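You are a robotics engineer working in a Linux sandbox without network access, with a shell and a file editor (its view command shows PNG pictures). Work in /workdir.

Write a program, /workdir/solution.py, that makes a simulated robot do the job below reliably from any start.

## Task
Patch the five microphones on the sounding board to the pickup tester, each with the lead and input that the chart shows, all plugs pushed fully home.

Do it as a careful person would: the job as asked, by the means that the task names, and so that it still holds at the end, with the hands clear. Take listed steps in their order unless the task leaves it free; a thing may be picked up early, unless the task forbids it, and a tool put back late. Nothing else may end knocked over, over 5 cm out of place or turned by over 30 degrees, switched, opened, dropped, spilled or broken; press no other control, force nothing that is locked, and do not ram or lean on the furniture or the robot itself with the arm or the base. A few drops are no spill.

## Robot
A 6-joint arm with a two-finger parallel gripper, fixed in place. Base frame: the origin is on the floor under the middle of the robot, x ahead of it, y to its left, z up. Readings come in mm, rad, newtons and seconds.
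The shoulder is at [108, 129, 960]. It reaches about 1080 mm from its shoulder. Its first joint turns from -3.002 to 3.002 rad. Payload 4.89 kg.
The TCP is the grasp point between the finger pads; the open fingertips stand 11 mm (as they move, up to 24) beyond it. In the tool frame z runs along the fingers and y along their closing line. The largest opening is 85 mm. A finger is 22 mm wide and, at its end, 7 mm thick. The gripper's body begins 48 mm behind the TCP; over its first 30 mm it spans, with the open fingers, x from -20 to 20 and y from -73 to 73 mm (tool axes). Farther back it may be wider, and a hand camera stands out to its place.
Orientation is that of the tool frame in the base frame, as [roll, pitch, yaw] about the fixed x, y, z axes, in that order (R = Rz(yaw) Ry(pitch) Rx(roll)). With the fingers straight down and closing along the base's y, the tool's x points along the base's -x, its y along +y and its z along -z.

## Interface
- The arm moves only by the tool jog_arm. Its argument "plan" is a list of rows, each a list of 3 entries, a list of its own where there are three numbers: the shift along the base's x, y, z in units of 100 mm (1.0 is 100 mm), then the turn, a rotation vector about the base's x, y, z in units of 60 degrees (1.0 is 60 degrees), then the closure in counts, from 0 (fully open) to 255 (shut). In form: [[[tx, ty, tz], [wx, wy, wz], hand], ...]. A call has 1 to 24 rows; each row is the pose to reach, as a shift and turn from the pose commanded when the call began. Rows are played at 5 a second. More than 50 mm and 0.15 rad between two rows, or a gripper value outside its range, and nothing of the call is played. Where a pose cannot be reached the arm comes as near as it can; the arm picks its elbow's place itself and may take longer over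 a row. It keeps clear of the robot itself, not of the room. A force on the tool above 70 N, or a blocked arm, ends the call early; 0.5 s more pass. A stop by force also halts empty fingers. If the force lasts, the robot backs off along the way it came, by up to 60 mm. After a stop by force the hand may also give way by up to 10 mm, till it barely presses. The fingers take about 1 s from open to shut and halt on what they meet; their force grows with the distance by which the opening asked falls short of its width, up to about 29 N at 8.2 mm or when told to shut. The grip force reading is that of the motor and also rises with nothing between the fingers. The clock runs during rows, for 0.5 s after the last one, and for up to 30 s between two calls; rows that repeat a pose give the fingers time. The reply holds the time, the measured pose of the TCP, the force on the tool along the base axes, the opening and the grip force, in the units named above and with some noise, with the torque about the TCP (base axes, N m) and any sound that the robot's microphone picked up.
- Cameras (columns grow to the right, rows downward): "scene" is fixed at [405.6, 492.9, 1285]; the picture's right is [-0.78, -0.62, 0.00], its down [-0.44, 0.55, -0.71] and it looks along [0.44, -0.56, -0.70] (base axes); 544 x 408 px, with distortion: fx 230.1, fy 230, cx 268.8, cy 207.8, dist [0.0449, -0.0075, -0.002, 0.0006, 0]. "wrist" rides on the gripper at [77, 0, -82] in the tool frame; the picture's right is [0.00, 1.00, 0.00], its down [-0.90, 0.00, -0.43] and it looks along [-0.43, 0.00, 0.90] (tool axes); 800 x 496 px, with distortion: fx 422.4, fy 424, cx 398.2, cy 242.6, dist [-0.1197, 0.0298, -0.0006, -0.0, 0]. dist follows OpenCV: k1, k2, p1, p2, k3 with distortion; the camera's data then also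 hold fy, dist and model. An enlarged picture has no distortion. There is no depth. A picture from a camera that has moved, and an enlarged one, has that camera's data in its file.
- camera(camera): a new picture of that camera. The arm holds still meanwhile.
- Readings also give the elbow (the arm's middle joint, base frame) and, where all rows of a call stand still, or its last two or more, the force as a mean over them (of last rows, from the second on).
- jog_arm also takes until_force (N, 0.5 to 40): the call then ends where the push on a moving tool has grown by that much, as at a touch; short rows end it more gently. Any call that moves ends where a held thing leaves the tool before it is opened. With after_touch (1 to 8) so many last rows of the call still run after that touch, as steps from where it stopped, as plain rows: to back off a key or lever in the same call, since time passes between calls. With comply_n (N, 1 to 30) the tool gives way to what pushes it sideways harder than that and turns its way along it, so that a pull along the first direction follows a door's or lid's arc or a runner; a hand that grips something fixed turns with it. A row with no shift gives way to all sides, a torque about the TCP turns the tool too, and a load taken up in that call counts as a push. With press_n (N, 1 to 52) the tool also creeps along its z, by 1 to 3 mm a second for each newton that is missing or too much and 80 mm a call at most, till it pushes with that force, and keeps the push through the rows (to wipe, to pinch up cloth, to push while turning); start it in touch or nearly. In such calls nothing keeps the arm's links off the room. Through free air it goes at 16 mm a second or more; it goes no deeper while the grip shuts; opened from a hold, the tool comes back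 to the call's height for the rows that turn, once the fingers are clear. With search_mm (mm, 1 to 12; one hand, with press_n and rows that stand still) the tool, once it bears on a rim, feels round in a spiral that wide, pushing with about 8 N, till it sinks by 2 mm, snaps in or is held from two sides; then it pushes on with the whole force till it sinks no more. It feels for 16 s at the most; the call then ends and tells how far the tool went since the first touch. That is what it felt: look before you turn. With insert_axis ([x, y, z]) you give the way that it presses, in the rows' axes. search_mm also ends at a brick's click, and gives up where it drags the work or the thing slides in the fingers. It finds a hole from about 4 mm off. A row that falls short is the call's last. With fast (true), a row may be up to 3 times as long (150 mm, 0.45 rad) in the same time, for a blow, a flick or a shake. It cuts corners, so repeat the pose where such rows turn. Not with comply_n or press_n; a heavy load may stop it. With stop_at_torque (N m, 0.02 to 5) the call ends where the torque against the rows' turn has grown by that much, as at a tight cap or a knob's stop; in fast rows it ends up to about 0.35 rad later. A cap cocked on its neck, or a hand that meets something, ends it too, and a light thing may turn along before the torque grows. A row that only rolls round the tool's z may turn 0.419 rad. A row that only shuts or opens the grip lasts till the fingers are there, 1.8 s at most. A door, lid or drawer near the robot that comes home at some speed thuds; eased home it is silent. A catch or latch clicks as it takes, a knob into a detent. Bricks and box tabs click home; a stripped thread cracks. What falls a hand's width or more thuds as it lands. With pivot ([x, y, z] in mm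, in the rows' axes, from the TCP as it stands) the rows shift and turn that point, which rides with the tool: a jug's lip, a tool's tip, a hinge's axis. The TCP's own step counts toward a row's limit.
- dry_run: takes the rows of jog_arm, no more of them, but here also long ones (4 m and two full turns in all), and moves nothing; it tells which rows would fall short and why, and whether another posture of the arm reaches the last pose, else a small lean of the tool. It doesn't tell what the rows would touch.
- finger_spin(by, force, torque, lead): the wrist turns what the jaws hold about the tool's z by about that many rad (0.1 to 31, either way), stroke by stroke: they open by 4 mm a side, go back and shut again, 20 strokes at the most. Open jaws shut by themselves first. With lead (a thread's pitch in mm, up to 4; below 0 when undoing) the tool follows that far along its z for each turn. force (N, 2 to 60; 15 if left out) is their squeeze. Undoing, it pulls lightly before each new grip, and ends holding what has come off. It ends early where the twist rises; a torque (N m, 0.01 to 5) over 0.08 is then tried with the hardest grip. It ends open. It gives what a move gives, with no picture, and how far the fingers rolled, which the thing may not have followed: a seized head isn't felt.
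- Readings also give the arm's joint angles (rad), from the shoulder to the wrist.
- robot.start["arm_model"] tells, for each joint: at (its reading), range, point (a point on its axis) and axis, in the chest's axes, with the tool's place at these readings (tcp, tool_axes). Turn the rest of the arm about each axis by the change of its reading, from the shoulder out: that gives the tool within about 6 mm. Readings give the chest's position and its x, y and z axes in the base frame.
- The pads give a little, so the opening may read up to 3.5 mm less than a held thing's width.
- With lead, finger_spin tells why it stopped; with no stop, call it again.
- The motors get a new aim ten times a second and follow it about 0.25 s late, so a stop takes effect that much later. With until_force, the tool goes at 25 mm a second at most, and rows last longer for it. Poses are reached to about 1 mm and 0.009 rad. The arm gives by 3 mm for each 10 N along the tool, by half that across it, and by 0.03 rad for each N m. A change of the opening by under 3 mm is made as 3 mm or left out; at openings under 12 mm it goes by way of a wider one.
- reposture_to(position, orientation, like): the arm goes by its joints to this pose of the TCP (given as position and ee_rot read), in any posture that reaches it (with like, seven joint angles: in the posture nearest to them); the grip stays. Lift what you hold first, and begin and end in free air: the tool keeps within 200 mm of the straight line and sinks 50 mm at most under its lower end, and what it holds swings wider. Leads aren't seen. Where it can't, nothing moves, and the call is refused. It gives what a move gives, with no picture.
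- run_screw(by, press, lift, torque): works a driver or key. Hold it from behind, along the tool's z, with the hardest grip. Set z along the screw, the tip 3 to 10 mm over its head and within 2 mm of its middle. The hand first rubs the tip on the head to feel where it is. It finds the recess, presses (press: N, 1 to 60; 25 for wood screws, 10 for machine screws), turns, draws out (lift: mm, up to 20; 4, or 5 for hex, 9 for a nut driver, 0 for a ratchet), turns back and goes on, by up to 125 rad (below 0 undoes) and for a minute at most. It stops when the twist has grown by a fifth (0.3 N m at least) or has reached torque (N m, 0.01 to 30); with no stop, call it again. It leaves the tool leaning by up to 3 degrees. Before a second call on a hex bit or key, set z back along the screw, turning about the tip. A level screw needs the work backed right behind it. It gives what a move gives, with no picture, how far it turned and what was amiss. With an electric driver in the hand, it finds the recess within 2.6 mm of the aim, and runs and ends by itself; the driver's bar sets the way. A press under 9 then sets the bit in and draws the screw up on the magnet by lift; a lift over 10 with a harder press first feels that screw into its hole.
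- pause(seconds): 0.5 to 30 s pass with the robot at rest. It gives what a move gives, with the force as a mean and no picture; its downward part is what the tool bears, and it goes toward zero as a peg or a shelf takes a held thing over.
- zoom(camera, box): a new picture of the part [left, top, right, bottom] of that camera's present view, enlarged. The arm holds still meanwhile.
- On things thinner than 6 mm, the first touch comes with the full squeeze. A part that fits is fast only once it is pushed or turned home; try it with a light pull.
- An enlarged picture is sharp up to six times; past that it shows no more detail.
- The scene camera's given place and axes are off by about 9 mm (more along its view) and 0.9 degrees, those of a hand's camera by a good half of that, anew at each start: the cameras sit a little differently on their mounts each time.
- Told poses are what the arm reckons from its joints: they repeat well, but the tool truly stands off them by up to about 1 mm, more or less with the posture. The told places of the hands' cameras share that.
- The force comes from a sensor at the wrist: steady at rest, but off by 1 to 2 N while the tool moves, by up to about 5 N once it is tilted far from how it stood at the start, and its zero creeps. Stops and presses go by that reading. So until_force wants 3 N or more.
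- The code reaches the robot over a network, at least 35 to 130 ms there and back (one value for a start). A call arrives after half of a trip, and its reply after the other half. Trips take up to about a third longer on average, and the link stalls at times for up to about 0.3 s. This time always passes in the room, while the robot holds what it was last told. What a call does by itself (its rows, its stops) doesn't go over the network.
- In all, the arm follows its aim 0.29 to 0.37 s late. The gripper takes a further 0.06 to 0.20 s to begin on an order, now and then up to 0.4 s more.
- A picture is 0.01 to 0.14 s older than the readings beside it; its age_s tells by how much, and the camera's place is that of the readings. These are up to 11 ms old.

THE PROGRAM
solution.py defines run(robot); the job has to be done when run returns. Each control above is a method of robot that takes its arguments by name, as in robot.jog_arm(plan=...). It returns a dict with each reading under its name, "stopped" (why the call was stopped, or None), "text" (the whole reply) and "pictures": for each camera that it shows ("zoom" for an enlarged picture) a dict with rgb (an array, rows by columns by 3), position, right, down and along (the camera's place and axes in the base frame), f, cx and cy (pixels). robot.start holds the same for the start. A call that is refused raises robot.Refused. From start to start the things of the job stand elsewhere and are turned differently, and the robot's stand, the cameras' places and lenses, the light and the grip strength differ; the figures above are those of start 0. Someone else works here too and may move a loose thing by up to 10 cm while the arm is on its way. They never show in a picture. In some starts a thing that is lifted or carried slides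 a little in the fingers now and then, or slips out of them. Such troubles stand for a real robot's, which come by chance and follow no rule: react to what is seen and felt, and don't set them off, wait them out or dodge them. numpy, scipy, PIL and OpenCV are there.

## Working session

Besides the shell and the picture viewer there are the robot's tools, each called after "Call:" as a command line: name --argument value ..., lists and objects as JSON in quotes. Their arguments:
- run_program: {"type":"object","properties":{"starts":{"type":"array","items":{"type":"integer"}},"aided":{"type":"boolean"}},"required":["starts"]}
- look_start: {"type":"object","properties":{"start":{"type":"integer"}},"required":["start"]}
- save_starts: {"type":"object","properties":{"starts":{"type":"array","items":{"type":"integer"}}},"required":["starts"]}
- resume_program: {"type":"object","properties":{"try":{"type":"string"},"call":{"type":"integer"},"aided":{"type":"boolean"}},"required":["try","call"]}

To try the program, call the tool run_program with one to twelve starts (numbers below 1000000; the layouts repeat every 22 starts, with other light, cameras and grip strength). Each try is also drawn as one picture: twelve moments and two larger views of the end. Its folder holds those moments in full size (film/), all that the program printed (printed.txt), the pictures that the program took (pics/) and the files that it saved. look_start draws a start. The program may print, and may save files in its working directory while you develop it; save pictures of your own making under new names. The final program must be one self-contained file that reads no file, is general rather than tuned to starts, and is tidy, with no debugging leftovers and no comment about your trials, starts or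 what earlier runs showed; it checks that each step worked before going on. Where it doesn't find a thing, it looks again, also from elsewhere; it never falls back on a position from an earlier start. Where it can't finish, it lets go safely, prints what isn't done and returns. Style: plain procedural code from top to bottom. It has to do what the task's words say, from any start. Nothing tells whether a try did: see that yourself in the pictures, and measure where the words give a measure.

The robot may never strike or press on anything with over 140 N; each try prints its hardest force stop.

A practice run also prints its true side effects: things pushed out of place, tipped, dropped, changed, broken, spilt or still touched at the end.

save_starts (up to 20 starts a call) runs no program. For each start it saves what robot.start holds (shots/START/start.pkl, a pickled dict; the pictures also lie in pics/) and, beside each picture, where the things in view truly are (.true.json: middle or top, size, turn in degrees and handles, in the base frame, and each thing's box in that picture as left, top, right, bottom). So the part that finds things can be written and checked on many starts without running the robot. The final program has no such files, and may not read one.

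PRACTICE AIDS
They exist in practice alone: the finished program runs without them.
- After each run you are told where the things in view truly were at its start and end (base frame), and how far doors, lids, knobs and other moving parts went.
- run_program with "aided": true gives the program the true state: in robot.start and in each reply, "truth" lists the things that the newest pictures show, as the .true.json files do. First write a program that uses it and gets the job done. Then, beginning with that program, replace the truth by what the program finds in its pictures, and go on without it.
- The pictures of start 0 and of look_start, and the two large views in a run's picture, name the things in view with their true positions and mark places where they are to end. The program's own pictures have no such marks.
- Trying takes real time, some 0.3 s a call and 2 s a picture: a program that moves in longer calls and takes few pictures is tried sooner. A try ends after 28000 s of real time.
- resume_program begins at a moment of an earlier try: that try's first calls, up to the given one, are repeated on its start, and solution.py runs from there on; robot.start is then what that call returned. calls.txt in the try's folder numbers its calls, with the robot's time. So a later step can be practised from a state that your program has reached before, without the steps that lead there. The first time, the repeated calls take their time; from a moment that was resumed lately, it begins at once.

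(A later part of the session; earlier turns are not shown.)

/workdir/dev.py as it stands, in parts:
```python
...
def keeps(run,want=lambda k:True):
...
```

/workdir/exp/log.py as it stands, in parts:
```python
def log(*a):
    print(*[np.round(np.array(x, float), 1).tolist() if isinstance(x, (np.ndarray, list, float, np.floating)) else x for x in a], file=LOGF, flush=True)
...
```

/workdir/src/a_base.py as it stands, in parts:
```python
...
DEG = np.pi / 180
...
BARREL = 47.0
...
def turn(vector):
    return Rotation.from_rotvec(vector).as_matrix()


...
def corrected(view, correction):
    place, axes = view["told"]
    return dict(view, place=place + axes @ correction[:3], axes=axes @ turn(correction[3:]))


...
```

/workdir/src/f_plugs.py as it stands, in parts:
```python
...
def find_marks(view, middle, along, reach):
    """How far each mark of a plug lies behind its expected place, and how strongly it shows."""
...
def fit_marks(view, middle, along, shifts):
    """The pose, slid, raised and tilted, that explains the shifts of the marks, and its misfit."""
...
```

View /workdir/v/hv.png

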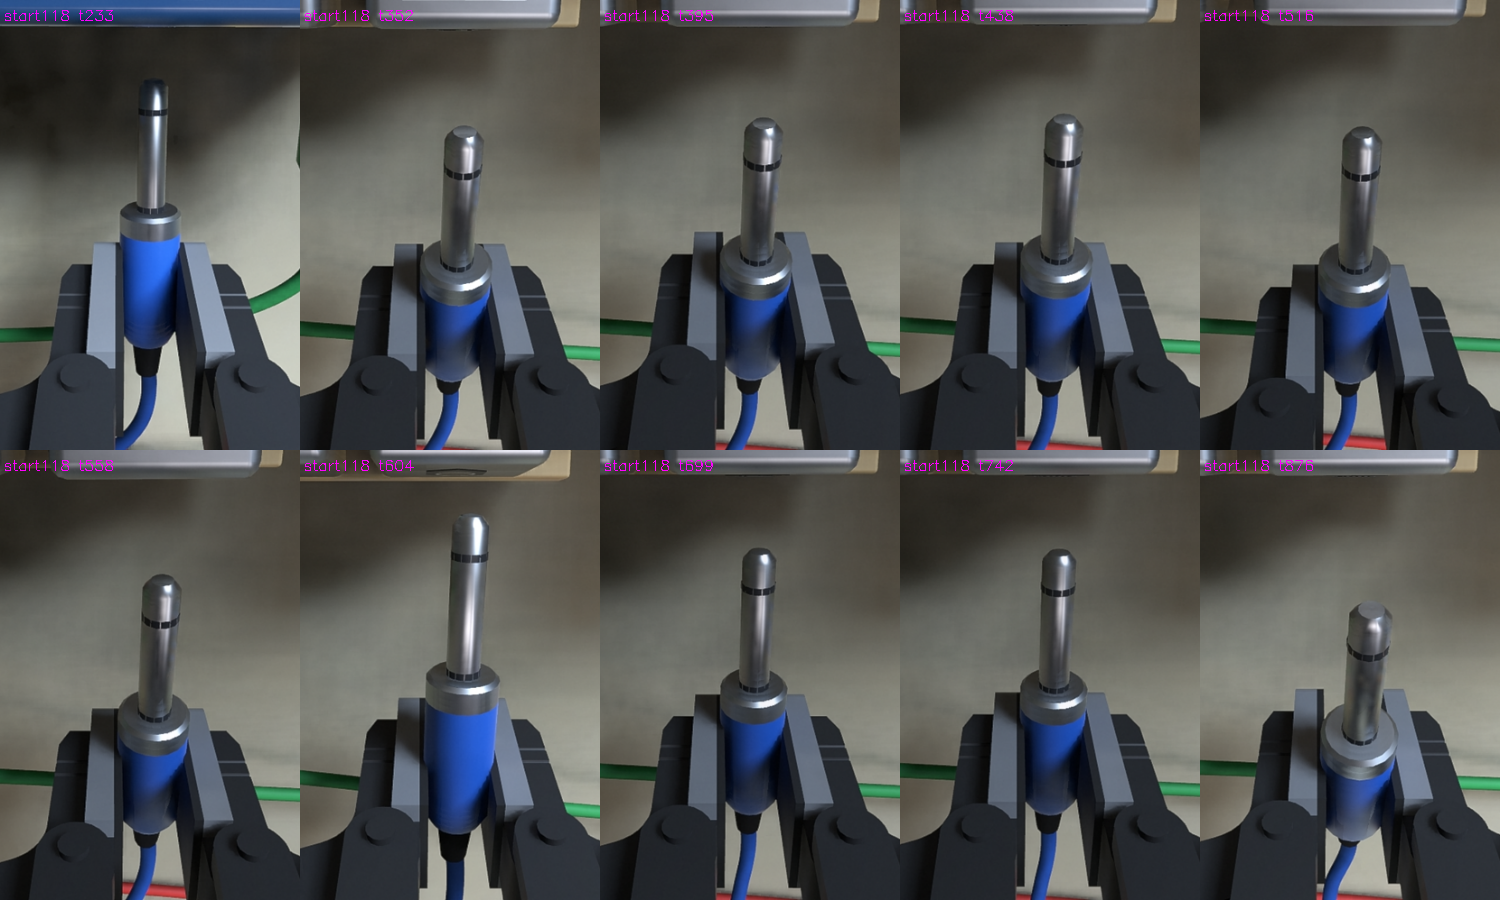

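```bash
cd /workdir && cat runs/0{16,21,22,25}*/log.txt | grep '^held' | awk '{print $NF}' | sort -n | awk '{a[NR]=$1} END{print NR; for(p=50;p<=100;p+=5) printf "%d:%s ",p,a[int(NR*p/100)]; print ""}'; cat runs/0{16,21,22,25}*/log.txt | grep -A1 '^held' | grep -v '^--' | paste - - | awk '{for(i=1;i<=NF;i++) if($i=="misfit" && $(i+1)>1.0) print}' | cut -c1-150; cat > t29.py <<'EOF'
from dev import *
import sys
def tilted(hold,t):
    m,a=hold; a2=turn([0,t,0])@a
    return m-16*a+16*a2,a2
run=sys.argv[1]
K=keeps('runs/'+run,lambda k:k['tag']=='held')
for t in sys.argv[2:]:
    k=min(K,key=lambda k:abs(k['now']['time']-float(t)))
    v=corrected(dict(k['view'],told=k['mount']),k['correction']); print(t, 'lean',np.arctan2(k['hold'][1][2],k['hold'][1][0])/DEG)
    for tilt in (-8,0,8,16,24,32,40):
        h=tilted(k['hold'],tilt*DEG)
        sh,st=find_marks(v,*h,12); m,a,mis=fit_marks(v,*h,sh)
        sh2,st2=find_marks(v,m,a,2)
        print('  ',tilt,sh,st,'mis %.2f'%mis,'tilt %.1f'%((np.arctan2(k['hold'][1][2],k['hold'][1][0])-np.arctan2(a[2],a[0]))/DEG),'tip',m+BARREL*a,'mid',m-h[0],sh2,st2)
EOF
python3 t29.py 025_start118 230 392 555 600 697 870
```

```text
354
50:0.3 55:0.3 60:0.3 65:0.3 70:0.4 75:0.4 80:0.5 85:0.6 90:0.6 95:1.5 100:6.1 
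held [-0.7, -0.1, -0.8, -0.8] [4.0, 2.1, 11.2, 11.7] tip [0.9, 0.0, -0.6] misfit 1.3	enter 0 0 5.6 0.8
held [0.4, -0.7, -0.3, -0.3] [3.0, 3.2, 11.3, 10.1] tip [-1.2, -0.0, 1.9] misfit 1.6	enter 0 0 5.4 2.2
held [0.3, -0.7, -0.0, -0.0] [4.5, 2.8, 11.1, 9.0] tip [-0.9, -0.0, 1.8] misfit 1.7	enter 0 0 5.7 2.7
held [0.8, -0.0, -0.4, -1.0] [3.3, 2.6, 12.0, 12.5] tip [-0.9, 0.0, 0.2] misfit 1.4	enter 0 0 1.4 10.7
held [0.0, -0.5, 0.1, -0.0] [4.0, 4.7, 12.5, 11.8] tip [-0.1, 0.0, 0.3] misfit 1.4	enter 0 3.5 -0.3 15.1
held [-0.0, -0.6, 0.1, -0.1] [3.6, 4.2, 11.8, 11.8] tip [-0.0, 0.0, 0.1] misfit 1.5	enter 0 -3.5 5.9 -0.4
held [0.2, -0.8, -2.6, -4.0] [3.8, 7.5, 8.9, 9.1] tip [0.5, -0.1, -1.6] misfit 1.3	enter 0 0 6.1 0.4
held [2.4, 4.0, 3.6, 4.0] [2.5, 0.5, 0.2, 0.1] tip [-1.8, -0.1, -2.4] misfit 2.5	TROUBLE the arm was stopped: stopped in row 2: the force on the tool 
held [-0.9, -2.8, -4.0, -5.0] [0.1, 11.0, 0.4, 7.7] tip [0.2, -0.0, 3.6] misfit 2.2	TROUBLE the arm was stopped: stopped in row 1: the force on the to
held [0.3, -0.5, 0.1, -0.0] [4.6, 2.3, 12.5, 11.8] tip [-0.7, -0.0, 0.9] misfit 1.7	enter 0 0 5.3 1.1
held [1.2, 0.4, 1.1, 1.0] [4.5, 1.9, 11.3, 11.2] tip [-1.5, -0.0, 0.6] misfit 1.7	enter 0 0 5.9 1.4
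held [3.2, -0.1, -0.2, -2.0] [5.7, 4.0, 10.2, 9.9] tip [-2.5, -0.0, -1.6] misfit 6.1	down 0.6 [-0.2, 0.0, 0.9]
held [4.1, 5.7, 7.4, 6.1] [1.0, 6.8, 7.4, 0.1] tip [0.2, -0.7, -10.9] misfit 4.1	down 0.1 [1.0, -0.4, 1.0]
held [10.2, 8.8, 7.0, 7.6] [2.1, 3.3, 7.8, 0.1] tip [-13.7, 0.5, 5.6] misfit 3.5	down -0.4 [0.7, -0.7, 0.6]
held [10.4, 8.5, 6.4, 6.1] [2.2, 2.9, 7.0, 0.1] tip [-12.3, 0.3, 3.5] misfit 2.2	down -0.1 [0.5, 0.1, 0.4]
held [9.7, 7.8, 6.1, 3.4] [2.3, 3.2, 7.2, 3.7] tip [-6.4, -0.5, -7.9] misfit 3.3	enter 0 0 6.2 1.1
held [5.4, 6.8, 9.8, 8.9] [0.1, 5.7, 8.9, 6.0] tip [-1.1, -0.6, -11.5] misfit 4.4	down -0.2 [1.2, -1.0, 1.2]
held [4.6, 2.3, 2.5, 0.3] [2.9, 7.0, 9.4, 7.5] tip [-2.2, -0.3, -5.9] misfit 5.6	down -0.1 [1.1, -1.3, 0.9]
held [5.0, 2.7, 2.6, 0.3] [2.8, 6.7, 9.2, 7.5] tip [-2.6, -0.4, -6.1] misfit 5.6	down 0.1 [1.1, -0.6, 0.5]
held [5.6, 3.3, 3.3, 1.0] [3.1, 6.5, 8.8, 7.0] tip [-3.1, -0.3, -6.1] misfit 5.5	down 0.5 [1.1, -1.0, 1.0]
held [9.9, 11.2, 9.9, 9.9] [1.0, 6.2, 5.8, 2.4] tip [-8.8, -0.1, -3.7] misfit 2.5	enter 0 0 5.8 2.0
held [0.6, -0.3, 0.6, 0.6] [3.5, 3.9, 10.7, 11.9] tip [-0.8, 0.0, 0.7] misfit 2.0	enter 0 0 5.0 0.1
held [1.8, 0.4, -1.0, -2.2] [3.8, 4.4, 10.7, 10.5] tip [-1.7, -0.0, -0.3] misfit 1.8	enter 0 0 -0.0 16.3
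230 lean 10.0
   -8 [-0.2   0.64 -0.68 -2.04] [0.35 0.71 1.06 0.99] mis 0.13 tilt -1.3 tip [49.03 -0.38 30.24] mid [ 1.3  -0.07 -0.76] [ 0.04  0.28  0.16 -0.12] [0.36 0.77 1.04 0.97]
   0 [-1.32 -1.52 -1.56 -1.72] [0.48 0.77 1.05 0.97] mis 0.04 tilt 0.5 tip [49.82 -0.01 27.92] mid [1.29 0.02 0.5 ] [ 0.   -0.12  0.   -0.04] [0.48 0.77 1.05 0.97]
   8 [-3.72 -4.2  -2.6  -1.12] [0.56 0.46 1.03 0.93] mis 0.12 tilt 2.6 tip [50.95  0.4  24.83] mid [1.93 0.09 1.38] [ 0.   -0.6  -0.16  0.12] [0.57 0.78 1.05 0.97]
   16 [-7.6  -4.92 -3.88 -4.16] [0.53 0.02 0.99 0.02] mis 0.15 tilt 16.8 tip [58.88 -0.49  3.13] mid [ 9.89 -0.44 -6.47] [0.   0.64 0.24 2.  ] [0.51 0.02 1.01 0.05]
   24 [8.48 4.52 3.2  1.72] [ 0.24  0.07 -0.03  0.71] mis 0.34 tilt 27.1 tip [39.32 -0.02  3.41] mid [-7.55  0.22  4.23] [ 1.32 -0.24  0.04 -0.08] [ 0.27  0.06 -0.03  0.66]
   32 [1.04 2.36 3.24 5.04] [ 0.32  0.05 -0.01  0.53] mis 0.15 tilt 29.8 tip [41.97  0.32 -2.92] mid [-3.5   0.09  2.14] [ 0.   -1.12 -0.4   0.32] [ 0.32  0.05 -0.02  0.57]
   40 [-12.88 -11.4  -12.68 -10.88] [0.2  0.04 0.52 0.02] mis 0.19 tilt 38.8 tip [ 50.26   0.36 -17.79] mid [ 8.81  0.18 -3.98] [-0.12 -0.48 -1.04  0.56] [0.22 0.05 0.64 0.02]
392 lean 10.0
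   -8 [11.96 10.4   7.08  6.32] [0.2  0.22 0.83 0.02] mis 0.27 tilt -3.8 tip [30.3   0.25 36.68] mid [-14.13   0.45   3.65] [ 0.04  0.72 -0.32  0.24] [0.19 0.3  0.83 0.02]
   0 [10.16  8.76  6.96  7.56] [0.21 0.33 0.78 0.01] mis 0.35 tilt -1.5 tip [31.92  0.49 33.44] mid [-13.46   0.42   4.37] [ 0.04  0.28 -0.48  0.24] [0.21 0.32 0.8  0.01]
   8 [7.4  5.96 6.96 5.12] [0.24 0.34 0.71 0.42] mis 0.40 tilt 11.9 tip [41.91 -0.39 13.32] mid [-4.62 -0.17 -2.55] [ 0.04 -0.96  0.68 -0.88] [0.23 0.11 0.68 0.45]
   16 [3.24 6.28 7.44 6.32] [0.29 0.5  0.63 0.37] mis 0.29 tilt 17.9 tip [47.51 -0.69  1.59] mid [ 1.48 -0.57 -7.16] [0.04 0.6  0.52 0.36] [0.29 0.51 0.61 0.36]
   24 [-2.92  1.72  8.28  9.36] [0.42 0.46 0.5  0.31] mis 0.23 tilt 20.7 tip [50.11 -0.41 -3.92] mid [ 4.83 -0.68 -8.26] [ 0.   -0.2   0.56 -0.2 ] [0.42 0.55 0.55 0.31]
   32 [-12.   -12.2  -12.88 -12.32] [0.65 0.6  0.02 0.04] mis 0.09 tilt 31.4 tip [51.97  0.22 -8.89] mid [ 9.82  0.16 -2.64] [ 0.04  0.4  -1.2   0.16] [0.64 0.59 0.03 0.04]
   40 [1.64 0.08 1.84 0.28] [ 0.28  0.03 -0.01  0.02] mis 0.16 tilt 40.7 tip [ 38.76  -0.27 -16.58] mid [ 0.92 -0.16 -1.49] [ 0.04 -0.56  0.32 -0.36] [ 0.28  0.03 -0.01  0.02]
555 lean 5.0
   -8 [4.   5.56 6.36 5.72] [0.09 0.57 0.8  0.01] mis 0.22 tilt -5.2 tip [48.52 -0.46 24.91] mid [-1.51 -0.33 -5.91] [-0.04 -0.04  0.24 -0.2 ] [0.09 0.55 0.77 0.  ]
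   0 [9.68 7.76 6.08 3.44] [0.23 0.32 0.72 0.37] mis 0.33 tilt 8.3 tip [44.56 -0.48 16.5 ] mid [-6.48 -0.04 -1.13] [ 0.04 -1.2   0.56 -1.2 ] [0.21 0.28 0.68 0.53]
   8 [6.36 4.64 6.28 4.64] [0.25 0.35 0.66 0.45] mis 0.45 tilt 10.9 tip [46.79 -0.33 11.46] mid [-4.12 -0.15 -1.82] [ 0.04  1.28  0.6  -0.48] [0.24 0.37 0.64 0.43]
   16 [1.56 4.44 6.64 6.32] [0.3  0.52 0.58 0.38] mis 0.21 tilt 16.0 tip [51.33 -0.49  0.98] mid [ 1.31 -0.49 -5.93] [ 0.    0.32  0.44 -0.24] [0.3  0.53 0.6  0.39]
   24 [-5.36 -6.4  -6.48 -4.88] [0.51 0.49 0.01 0.04] mis 0.23 tilt 21.5 tip [49.71  0.61  3.61] mid [1.35 0.39 3.28] [ 0.04  0.12 -0.4   0.64] [0.51 0.48 0.02 0.04]
   32 [10.68 10.68 10.4  12.08] [0.35 0.04 0.3  0.06] mis 0.17 tilt 30.9 tip [32.12  0.35 -0.85] mid [-12.59   0.22   8.03] [ 0.08 -1.2  -0.84  0.44] [0.36 0.05 0.32 0.07]
   40 [3.44 2.   3.08 2.08] [ 0.17  0.02 -0.01  0.02] mis 0.09 tilt 40.4 tip [ 38.11  -0.15 -16.81] mid [-1.49 -0.07  0.68] [ 0.    0.28  0.28 -0.2 ] [ 0.17  0.02 -0.01  0.02]
600 lean 14.999999999999998
   -8 [8.4  8.48 9.88 8.24] [0.   0.57 0.97 0.62] mis 0.43 tilt -1.5 tip [43.2  -0.52 30.23] mid [-5.72 -0.22 -6.71] [-1.92 -1.48  0.52 -0.76] [0.01 0.56 0.92 0.64]
   0 [5.36 6.76 9.8  8.92] [0.01 0.57 0.89 0.6 ] mis 0.44 tilt 2.8 tip [48.84 -0.65 22.1 ] mid [-1.68 -0.51 -9.3 ] [ 0.04 -0.96  0.56 -0.32] [0.01 0.56 0.86 0.58]
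   8 [11.88 10.04 10.   10.68] [0.01 0.01 0.79 0.55] mis 0.18 tilt 5.2 tip [36.48  0.49 30.71] mid [-14.85   0.34   3.39] [-0.08 -0.76 -0.24  0.16] [0.01 0.01 0.83 0.57]
   16 [10.4  12.36 10.8  12.64] [0.   0.01 0.69 0.32] mis 0.47 tilt 13.1 tip [39.99  0.26 19.96] mid [-12.11   0.08   1.34] [ 0.16  0.68 -0.72  1.04] [0.   0.01 0.74 0.48]
   24 [12.   11.52 11.72 11.12] [0.   0.02 0.59 0.12] mis 0.10 tilt 25.0 tip [40.41 -0.13  7.66] mid [-10.81  -0.06   1.01] [-0.12 -0.48  0.2  -0.16] [0.   0.02 0.58 0.12]
   32 [11.76 10.64 10.64 12.4 ] [0.3  0.03 0.07 0.06] mis 0.27 tilt 29.8 tip [34.18  0.56  9.09] mid [-15.68   0.37   8.47] [0.04 2.08 2.56 2.28] [0.3  0.02 0.45 0.09]
   40 [2.8  4.16 3.04 3.  ] [0.34 0.03 0.02 0.04] mis 0.11 tilt 40.4 tip [44.66 -0.15 -9.76] mid [-1.43 -0.11 -0.18] [-0.04  0.96 -0.08  0.04] [0.36 0.03 0.02 0.04]
697 lean 10.0
   -8 [5.96 4.6  3.08 4.16] [0.26 0.63 0.96 0.03] mis 0.34 tilt -13.9 tip [36.53  0.67 44.9 ] mid [-8.64  0.39  4.3 ] [-0.04  0.8  -0.36  0.84] [0.26 0.62 0.98 0.03]
   0 [4.56 2.32 2.52 0.32] [0.29 0.7  0.94 0.75] mis 0.56 tilt 6.6 tip [46.8  -0.34 21.71] mid [-2.86  0.   -0.45] [ 0.08  1.44  0.56 -0.68] [0.28 0.46 0.93 0.75]
   8 [2.12 3.2  2.04 1.04] [0.37 0.62 0.9  0.7 ] mis 0.11 tilt 11.6 tip [50.12 -0.4  13.2 ] mid [ 0.18 -0.19 -2.7 ] [ 0.    0.52  0.16 -0.24] [0.38 0.61 0.87 0.67]
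   16 [-1.8  -0.68  1.48  2.08] [0.47 0.63 0.83 0.55] mis 0.08 tilt 14.0 tip [51.77 -0.06  9.02] mid [ 2.   -0.2  -2.66] [ 0.   -0.04  0.12  0.24] [0.47 0.64 0.84 0.59]
   24 [-7.52 -3.4   0.92  4.  ] [0.57 0.02 0.75 0.4 ] mis 0.25 tilt 18.2 tip [54.94  0.12  0.94] mid [ 5.93 -0.34 -5.08] [-0.04 -1.32 -0.2   0.32] [0.58 0.67 0.82 0.46]
   32 [8.16 6.8  8.04 8.44] [ 0.35  0.03 -0.04  0.3 ] mis 0.13 tilt 31.3 tip [36.39  0.2  -1.65] mid [-9.2   0.13  4.82] [ 0.04 -1.44  0.08  0.04] [ 0.35  0.04 -0.04  0.31]
   40 [-2.12 -1.08 -0.72 -1.4 ] [0.13 0.02 0.47 0.12] mis 0.05 tilt 40.3 tip [ 44.99  -0.24 -18.36] mid [ 3.59 -0.19 -3.26] [-0.04 -0.12  0.24 -0.2 ] [0.12 0.02 0.47 0.12]
870 lean 10.0
   -8 [11.68 11.56  9.76 10.32] [0.09 0.07 0.63 0.21] mis 0.30 tilt -9.6 tip [32.17  0.31 37.19] mid [-13.07   0.24   0.  ] [ 0.   -0.36 -0.32 -1.28] [0.08 0.06 0.64 0.26]
   0 [ 9.88 11.16  9.92  9.92] [0.1  0.62 0.58 0.24] mis 0.25 tilt 1.2 tip [39.03 -0.14 23.72] mid [-8.92 -0.07 -2.74] [ 0.    1.   -0.12  0.12] [0.1  0.62 0.58 0.24]
   8 [ 7.12  8.6  10.4  10.96] [0.1  0.6  0.53 0.11] mis 0.08 tilt 6.2 tip [42.47 -0.13 16.57] mid [-6.16 -0.24 -3.64] [0.   0.2  0.12 1.52] [0.11 0.61 0.53 0.21]
   16 [12.4  12.2  11.44 10.16] [0.11 0.21 0.47 0.01] mis 0.15 tilt 18.8 tip [38.48 -0.33  6.87] mid [-9.62 -0.15 -0.78] [ 0.16 -0.24  0.28 -1.44] [0.11 0.2  0.45 0.12]
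   24 [11.28 12.24 12.64 12.36] [0.01 0.34 0.14 0.2 ] mis 0.07 tilt 24.3 tip [37.43 -0.2   1.54] mid [-9.38 -0.17  0.53] [ 0.    0.2   0.92 -0.12] [0.01 0.34 0.39 0.2 ]
   32 [-2.04 -2.36 -2.72 -1.04] [0.17 0.24 0.02 0.02] mis 0.21 tilt 30.2 tip [43.02  0.5  -2.44] mid [-1.66  0.31  3.28] [ 0.    0.44 -0.48  1.28] [0.18 0.25 0.02 0.03]
   40 [-5.8  -4.2  -5.2  -4.56] [0.02 0.4  0.01 0.01] mis 0.12 tilt 39.7 tip [ 45.11   0.04 -17.54] mid [ 4.68 -0.01 -2.76] [ 0.    1.32 -0.24  0.16] [0.02 0.4  0.01 0.01]
```

```bash
cd /workdir && python3 - <<'EOF'
import re,glob,numpy as np
rows=[]
for f in sorted(glob.glob('runs/0[12][0-9]*/log.txt')):
    if int(f[5:8])<16: continue
    L=open(f).read().split('\n')
    for i,l in enumerate(L):
        if l.startswith('held'):
            n=[float(x) for x in re.findall(r'-?\d+\.\d+',l)]
            rows.append((f[5:-8],n,L[i+1][:40],L[i+2][:44]))
print(len(rows))
for r,n,a,b in rows:
    if np.ptp(n[:4])>2.2 or n[4]<2.8 or n[11]>2 or abs(n[10])>2.2 or min(n[6:8])<4.5: print(r,n[:4],n[4:8],n[8:11],n[11],'|',a,'|',b)
EOF
```

```text
359
016_start12 [-0.2, -0.6, -0.5, -0.4] [1.1, 6.1, 9.2, 5.0] [-0.2, -0.0, 0.8] 0.4 | down 0.0 [-0.6, 3.0, -0.2] | TROUBLE the plug does not lie straight in th
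016_start12 [-0.5, -0.4, -0.5, -0.5] [2.1, 17.0, 7.1, 7.4] [0.4, -0.0, 0.2] 0.1 | enter 0 0 6.2 0.5 |   push 16.3 3.6 
016_start16 [-0.4, -0.5, -0.8, -1.0] [2.6, 11.6, 7.4, 8.5] [0.4, 0.0, 0.0] 0.0 | enter 0 0 5.9 0.2 |   push 16.7 3.3 
016_start16 [-1.3, -1.5, -1.7, -1.8] [2.2, 8.8, 10.3, 9.5] [1.1, -0.0, 0.7] 0.2 | enter 0 0 6.1 0.6 |   push 16.2 3.3 
016_start16 [0.7, 0.6, 0.4, 0.3] [2.6, 9.2, 11.0, 10.5] [-0.8, -0.0, 0.2] 0.2 | enter 0 0 6.1 0.4 |   push 16.9 4.2 
016_start16 [-0.6, -0.8, -1.1, -1.2] [2.5, 8.6, 10.5, 10.4] [0.4, -0.0, 0.5] 0.1 | enter 0 0 6.3 -0.1 |   push 17.1 2.5 
016_start17 [4.0, 3.8, 1.4, 0.2] [5.5, 7.8, 10.9, 7.1] [-2.8, -0.1, -2.9] 0.6 | down 0.1 [0.0, -0.3, 0.2] | TROUBLE the plug cannot be pushed home as it
016_start18 [3.4, 2.6, 0.9, -0.0] [5.2, 7.9, 10.6, 9.7] [-2.8, 0.0, -1.5] 0.3 | down 1.3 [1.9, 0.9, 2.1] | TROUBLE the plug cannot be pushed home as it
016_start21 [-1.0, -1.1, -1.4, -1.2] [5.0, 8.6, 7.5, 4.4] [0.6, 0.1, 1.4] 0.7 | enter 0 0 5.4 1.5 |   push 16.6 6.4 
016_start9 [-0.7, -0.8, -1.0, -1.1] [5.9, 5.7, 5.4, 4.4] [0.8, -0.0, 0.0] 0.1 | enter 0 0 6.1 0.4 |   push 16.1 3.5 
022_start11 [0.2, -0.8, -2.6, -4.0] [3.8, 7.5, 8.9, 9.1] [0.5, -0.1, -1.6] 1.3 | enter 0 0 6.1 0.4 |   push 17.2 3.7 
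022_start11 [2.4, 4.0, 3.6, 4.0] [2.5, 0.5, 0.2, 0.1] [-1.8, -0.1, -2.4] 2.5 | TROUBLE the arm was stopped: stopped in  | hides {}
022_start11 [-0.6, -0.6, 1.7, 3.2] [3.7, 7.6, 6.2, 8.6] [-0.4, 0.2, 2.5] 0.6 | enter 0 0 5.4 1.3 |   push 16.5 4.5 
022_start14 [-0.9, -2.8, -4.0, -5.0] [0.1, 11.0, 0.4, 7.7] [0.2, -0.0, 3.6] 2.2 | TROUBLE the arm was stopped: stopped in  | hides {}
022_start15 [-0.2, -0.2, -0.1, 0.1] [4.5, 5.0, 6.2, 4.0] [0.0, 0.0, 0.5] 0.2 | enter 0 0 6.2 1.6 |   push 16.5 4.7 
022_start4 [1.4, 1.0, -1.6, -3.2] [5.9, 6.8, 11.0, 7.7] [0.8, 0.1, -4.9] 0.9 | enter 0 0 5.7 1.3 | socket red tester 11.6 [0.1, 1.7, 1.7, 1.4] 
022_start5 [0.2, 0.1, -1.4, -2.3] [5.2, 10.8, 11.5, 10.8] [1.0, 0.0, -2.7] 0.4 | enter 0 0 5.6 3.5 |   push 15.6 6.6 
024_start15 [-4.5, -2.6, 1.4, 3.8] [5.7, 4.8, 9.3, 5.6] [4.2, 0.0, 0.3] 0.9 | enter 0 0 6.0 1.7 | socket red board 0.6 [-8.5, -9.4, -9.3, -9.5
025_start112 [3.2, -0.1, -0.2, -2.0] [5.7, 4.0, 10.2, 9.9] [-2.5, -0.0, -1.6] 6.1 | down 0.6 [-0.2, 0.0, 0.9] | TROUBLE the plug does not lie straight in th
025_start112 [2.4, 3.3, 3.4, 3.2] [5.2, 8.4, 10.2, 10.6] [-1.5, -0.0, -2.6] 0.8 | enter 0 0 -0.9 17.1 | held [-0.0, 0.4, 0.1, -0.0] [5.0, 8.5, 10.2,
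025_start118 [4.1, 5.7, 7.4, 6.1] [1.0, 6.8, 7.4, 0.1] [0.2, -0.7, -10.9] 4.1 | down 0.1 [1.0, -0.4, 1.0] | TROUBLE the plug does not lie straight in th
025_start118 [10.2, 8.8, 7.0, 7.6] [2.1, 3.3, 7.8, 0.1] [-13.7, 0.5, 5.6] 3.5 | down -0.4 [0.7, -0.7, 0.6] | TROUBLE the plug does not lie straight in th
025_start118 [9.3, 8.4, 7.4, 6.9] [2.4, 2.4, 7.5, 0.3] [-9.4, 0.1, -0.8] 0.6 | down -0.2 [1.2, -0.5, 0.4] | TROUBLE the plug does not lie straight in th
025_start118 [10.4, 8.5, 6.4, 6.1] [2.2, 2.9, 7.0, 0.1] [-12.3, 0.3, 3.5] 2.2 | down -0.1 [0.5, 0.1, 0.4] | TROUBLE the plug does not lie straight in th
025_start118 [9.7, 7.8, 6.1, 3.4] [2.3, 3.2, 7.2, 3.7] [-6.4, -0.5, -7.9] 3.3 | enter 0 0 6.2 1.1 | socket red board 12.5 [2.0, 1.7, 1.7, 3.3] [
025_start118 [5.4, 6.8, 9.8, 8.9] [0.1, 5.7, 8.9, 6.0] [-1.1, -0.6, -11.5] 4.4 | down -0.2 [1.2, -1.0, 1.2] | TROUBLE the plug does not lie straight in th
025_start118 [4.6, 2.3, 2.5, 0.3] [2.9, 7.0, 9.4, 7.5] [-2.2, -0.3, -5.9] 5.6 | down -0.1 [1.1, -1.3, 0.9] | TROUBLE the plug does not lie straight in th
025_start118 [5.0, 2.7, 2.6, 0.3] [2.8, 6.7, 9.2, 7.5] [-2.6, -0.4, -6.1] 5.6 | down 0.1 [1.1, -0.6, 0.5] | TROUBLE the plug does not lie straight in th
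025_start118 [5.6, 3.3, 3.3, 1.0] [3.1, 6.5, 8.8, 7.0] [-3.1, -0.3, -6.1] 5.5 | down 0.5 [1.1, -1.0, 1.0] | TROUBLE the plug does not lie straight in th
025_start118 [9.9, 11.2, 9.9, 9.9] [1.0, 6.2, 5.8, 2.4] [-8.8, -0.1, -3.7] 2.5 | enter 0 0 5.8 2.0 | socket red board 11.9 [2.2, 1.8, 2.4, 1.5] [
025_start118 [0.8, 1.3, 0.0, -0.8] [3.6, 6.7, 9.7, 7.9] [0.6, -0.3, -3.8] 0.7 | enter 0 0 6.5 -0.3 | socket red board -0.4 [-8.7, -10.3, -10.3, -
025_start122 [-3.0, -3.1, -5.0, -5.8] [5.1, 9.9, 10.3, 6.9] [4.0, -0.0, -2.5] 0.6 | enter 0 0 6.1 1.9 | socket red tester 13.4 [4.6, 3.6, 3.5, 3.4] 
025_start125 [0.2, -0.7, -0.8, -0.8] [3.6, 1.4, 8.4, 0.3] [-0.9, 0.1, 2.3] 0.9 | down 2.5 [0.2, -0.9, 1.6] | down 2.4 [-0.6, -1.7, 4.6]
025_start125 [0.8, -0.2, -2.6, -3.4] [4.1, 4.4, 13.7, 13.5] [-1.0, 0.0, 1.0] 1.0 | enter 0 0 6.3 1.0 | socket red board 0.3 [-7.8, -9.7, -9.7, -9.8
025_start127 [1.8, 0.4, -1.0, -2.2] [3.8, 4.4, 10.7, 10.5] [-1.7, -0.0, -0.3] 1.8 | enter 0 0 -0.0 16.3 | held [0.0, 0.4, 0.1, -0.2] [3.3, 10.2, 11.9,
025_start128 [-0.6, -0.7, -1.0, -1.2] [3.8, 7.4, 6.0, 4.3] [0.7, -0.0, -0.1] 0.1 | enter 0 0 6.2 0.8 | socket red board 11.9 [2.2, 3.1, 2.2, 1.5] [
```

```bash
cd /workdir && grep -n -A14 'socket red tester [0-9]\.' runs/025_start125/log.txt | grep -v 'socket \(white\|yellow\|green\|blue\)' | cut -c1-150 | head -60; cat runs/025*/log.txt | grep '^socket' | awk '$4>-3 && $4<8 && $NF>0.4 {print $4}' | sort -n | uniq -c | tr '\n' ';'
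```

```text
149:socket red tester 3.9 [-4.5, -6.1, -6.1, -6.1] [0.8, 10.8, 11.3, 9.3] 1.0
154-down -0.2 [0.3, -0.6, 0.4]
155-width 14.1
156-  push 25.9 10.0 
157-  push 26.3 19.2 
158-  push 26.4 27.5 
159-  push 27.6 30.3 
160-  push 30.3 29.9 
161-down 0.3 [0.9, -1.8, 1.6]
162-width 14.1
163-  push 24.8 12.5 
--
210:socket red tester 4.9 [-4.2, -6.0, -4.2, -6.0] [0.8, 10.0, 2.5, 8.0] 1.0
215-down 0.1 [0.7, -0.7, 0.9]
216-width 14.1
217-  push 24.6 10.0 
218-  push 29.1 14.7 snap
219-  push 29.1 20.2 
220-hides {}
221-seen w(-69,-83)
222-== red tester 0 967.3
223-socket red board -0.0 [-9.5, -10.0, -10.0, -10.1] [0.2, 11.4, 10.6, 9.2] 1.0
--
228:socket red tester 4.7 [-4.6, -6.0, -4.5, -6.0] [0.8, 10.7, 2.8, 8.4] 1.0
233-hides {}
234-seen w(-71,-81)
235-== red tester 3 982.1
236-tug [-106.4, -112.9] [-266.4, -113.2] 20.0 -6.4
237-down 3.9 [0.4, -0.8, 2.6]
238-down 3.8 [0.4, -0.8, 2.2]
239-drawn 2.1 [0.7, 0.5, 23.5] [1.7, 0.1, 1.5]
240-drawn 2.4 [-6.1, -6.0, 23.4] [1.2, -1.0, 1.3]
241-hides {}
242-seen w(-66,-92) w(-45,-67)
--
249:socket red tester 3.8 [-4.6, -6.1, -6.4, -6.1] [0.8, 11.0, 4.1, 8.3] 1.0
254-down -0.5 [0.2, -0.5, 1.1]
255-width 13.5
256-  push 26.7 6.4 
257-  push 27.0 14.4 
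258-  push 28.5 17.1 
259-  push 30.4 19.8 snap
260-socket red board 0.1 [-9.7, -9.8, -9.8, -9.9] [0.2, 11.9, 10.4, 8.8] 1.0
--
265:socket red tester 0.2 [-10.2, -9.8, -9.8, -9.8] [-0.2, 11.3, 11.0, 7.7] 1.0
      1 -2.6;      1 -2.3;      2 -0.7;      9 -0.6;     26 -0.5;     73 -0.4;    118 -0.3;    238 -0.2;    259 -0.1;    123 -0.0;     54 0.0;    117 0.1;     58 0.2;     27 0.3;      4 0.4;      2 0.5;      1 3.8;      1 3.9;      1 4.7;      1 4.9;
```

```bash
cd /workdir && sed -n 112,168p runs/025_start125/log.txt | grep -v 'socket \(white\|yellow\|green\|blue\)' | cut -c1-150; python3 - <<'EOF'
import re,glob,numpy as np
n=0
for f in sorted(glob.glob('runs/02[0-9]*/log.txt')+glob.glob('runs/016*/log.txt')):
    for l in open(f):
        if l.startswith('socket'):
            v=[float(x) for x in re.findall(r'-?\d+\.\d+',l)]
            if len(v)!=10: continue
            sh,st,h=np.array(v[1:5]),np.array(v[5:9])/10,v[9]; n+=1
            old=st[2:].min()>0.15 and np.ptp(sh[2:])<1 and h>0.4
            med=np.median(sh[1:]); new=np.sum((abs(sh[1:]-med)<0.7)&(st[1:]>0.2))>=2 and h>0.4
            if old!=new: print(f[5:-8],old,new,l.strip())
print(n)
EOF
```

```text
seen y(240,-179) w(-217,-241) y(-207,-195) w(233,-242) r(155,-60)
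== red tester 0 502.5
grasp (0, 5, 0, 49) 20.0 1.1
down -0.4 [0.4, -0.7, 1.3]
width 14.1
held [0.2, -0.7, -0.8, -0.8] [3.6, 1.4, 8.4, 0.3] tip [-0.9, 0.1, 2.3] misfit 0.9
down 2.5 [0.2, -0.9, 1.6]
down 2.4 [-0.6, -1.7, 4.6]
TROUBLE the plug does not lie straight in the fingers
hides {}
seen w(-217,-241) y(240,-179) r(156,-65) w(231,-242) y(-210,-195)
== red tester 1 552.8
grasp (0, 0, 0, 52) 20.0 2.0
down 0.6 [1.0, 0.3, 2.0]
width 13.5
held [-7.0, -7.0, -7.2, -7.0] [3.6, 8.9, 9.1, 9.6] tip [6.7, 0.0, 0.8] misfit 0.4
enter 0 0 6.1 1.2
socket red tester 12.2 [4.9, 2.3, 2.3, 2.2] [3.7, 9.6, 9.7, 8.4] 1.0
down 0.1 [1.2, -0.6, 0.6]
width 14.1
  push 24.9 11.7 
  push 26.1 20.4 
  push 26.3 28.0 
  push 32.3 22.8 
  push 32.3 29.3 
hides {}
seen y(240,-179) w(231,-242) y(-207,-195) w(-217,-241)
== yellow tester 0 626.4
grasp (0, 10, 0, 49) 50.0 3.7
down 0.3 [0.3, -1.3, 1.0]
width 13.5
held [1.2, 1.1, 0.7, 0.6] [3.7, 10.7, 12.4, 11.7] tip [-1.5, 0.0, 0.5] misfit 0.4
enter 0 0 5.8 2.4
socket red tester 3.9 [-4.5, -6.1, -6.1, -6.1] [0.8, 10.8, 11.3, 9.3] 1.0
down -0.2 [0.3, -0.6, 0.4]
width 14.1
  push 25.9 10.0 
  push 26.3 19.2 
  push 26.4 27.5 
  push 27.6 30.3 
  push 30.3 29.9 
down 0.3 [0.9, -1.8, 1.6]
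width 14.1
  push 24.8 12.5 
  push 29.1 13.9 snap
  push 29.1 21.9 
hides {}
seen w(-220,-241) y(-237,-173) w(35,-85)
== yellow board 0 725.8
025_start125 False True socket red tester 4.9 [-4.2, -6.0, -4.2, -6.0] [0.8, 10.0, 2.5, 8.0] 1.0
025_start125 False True socket red tester 4.7 [-4.6, -6.0, -4.5, -6.0] [0.8, 10.7, 2.8, 8.4] 1.0
2740
```

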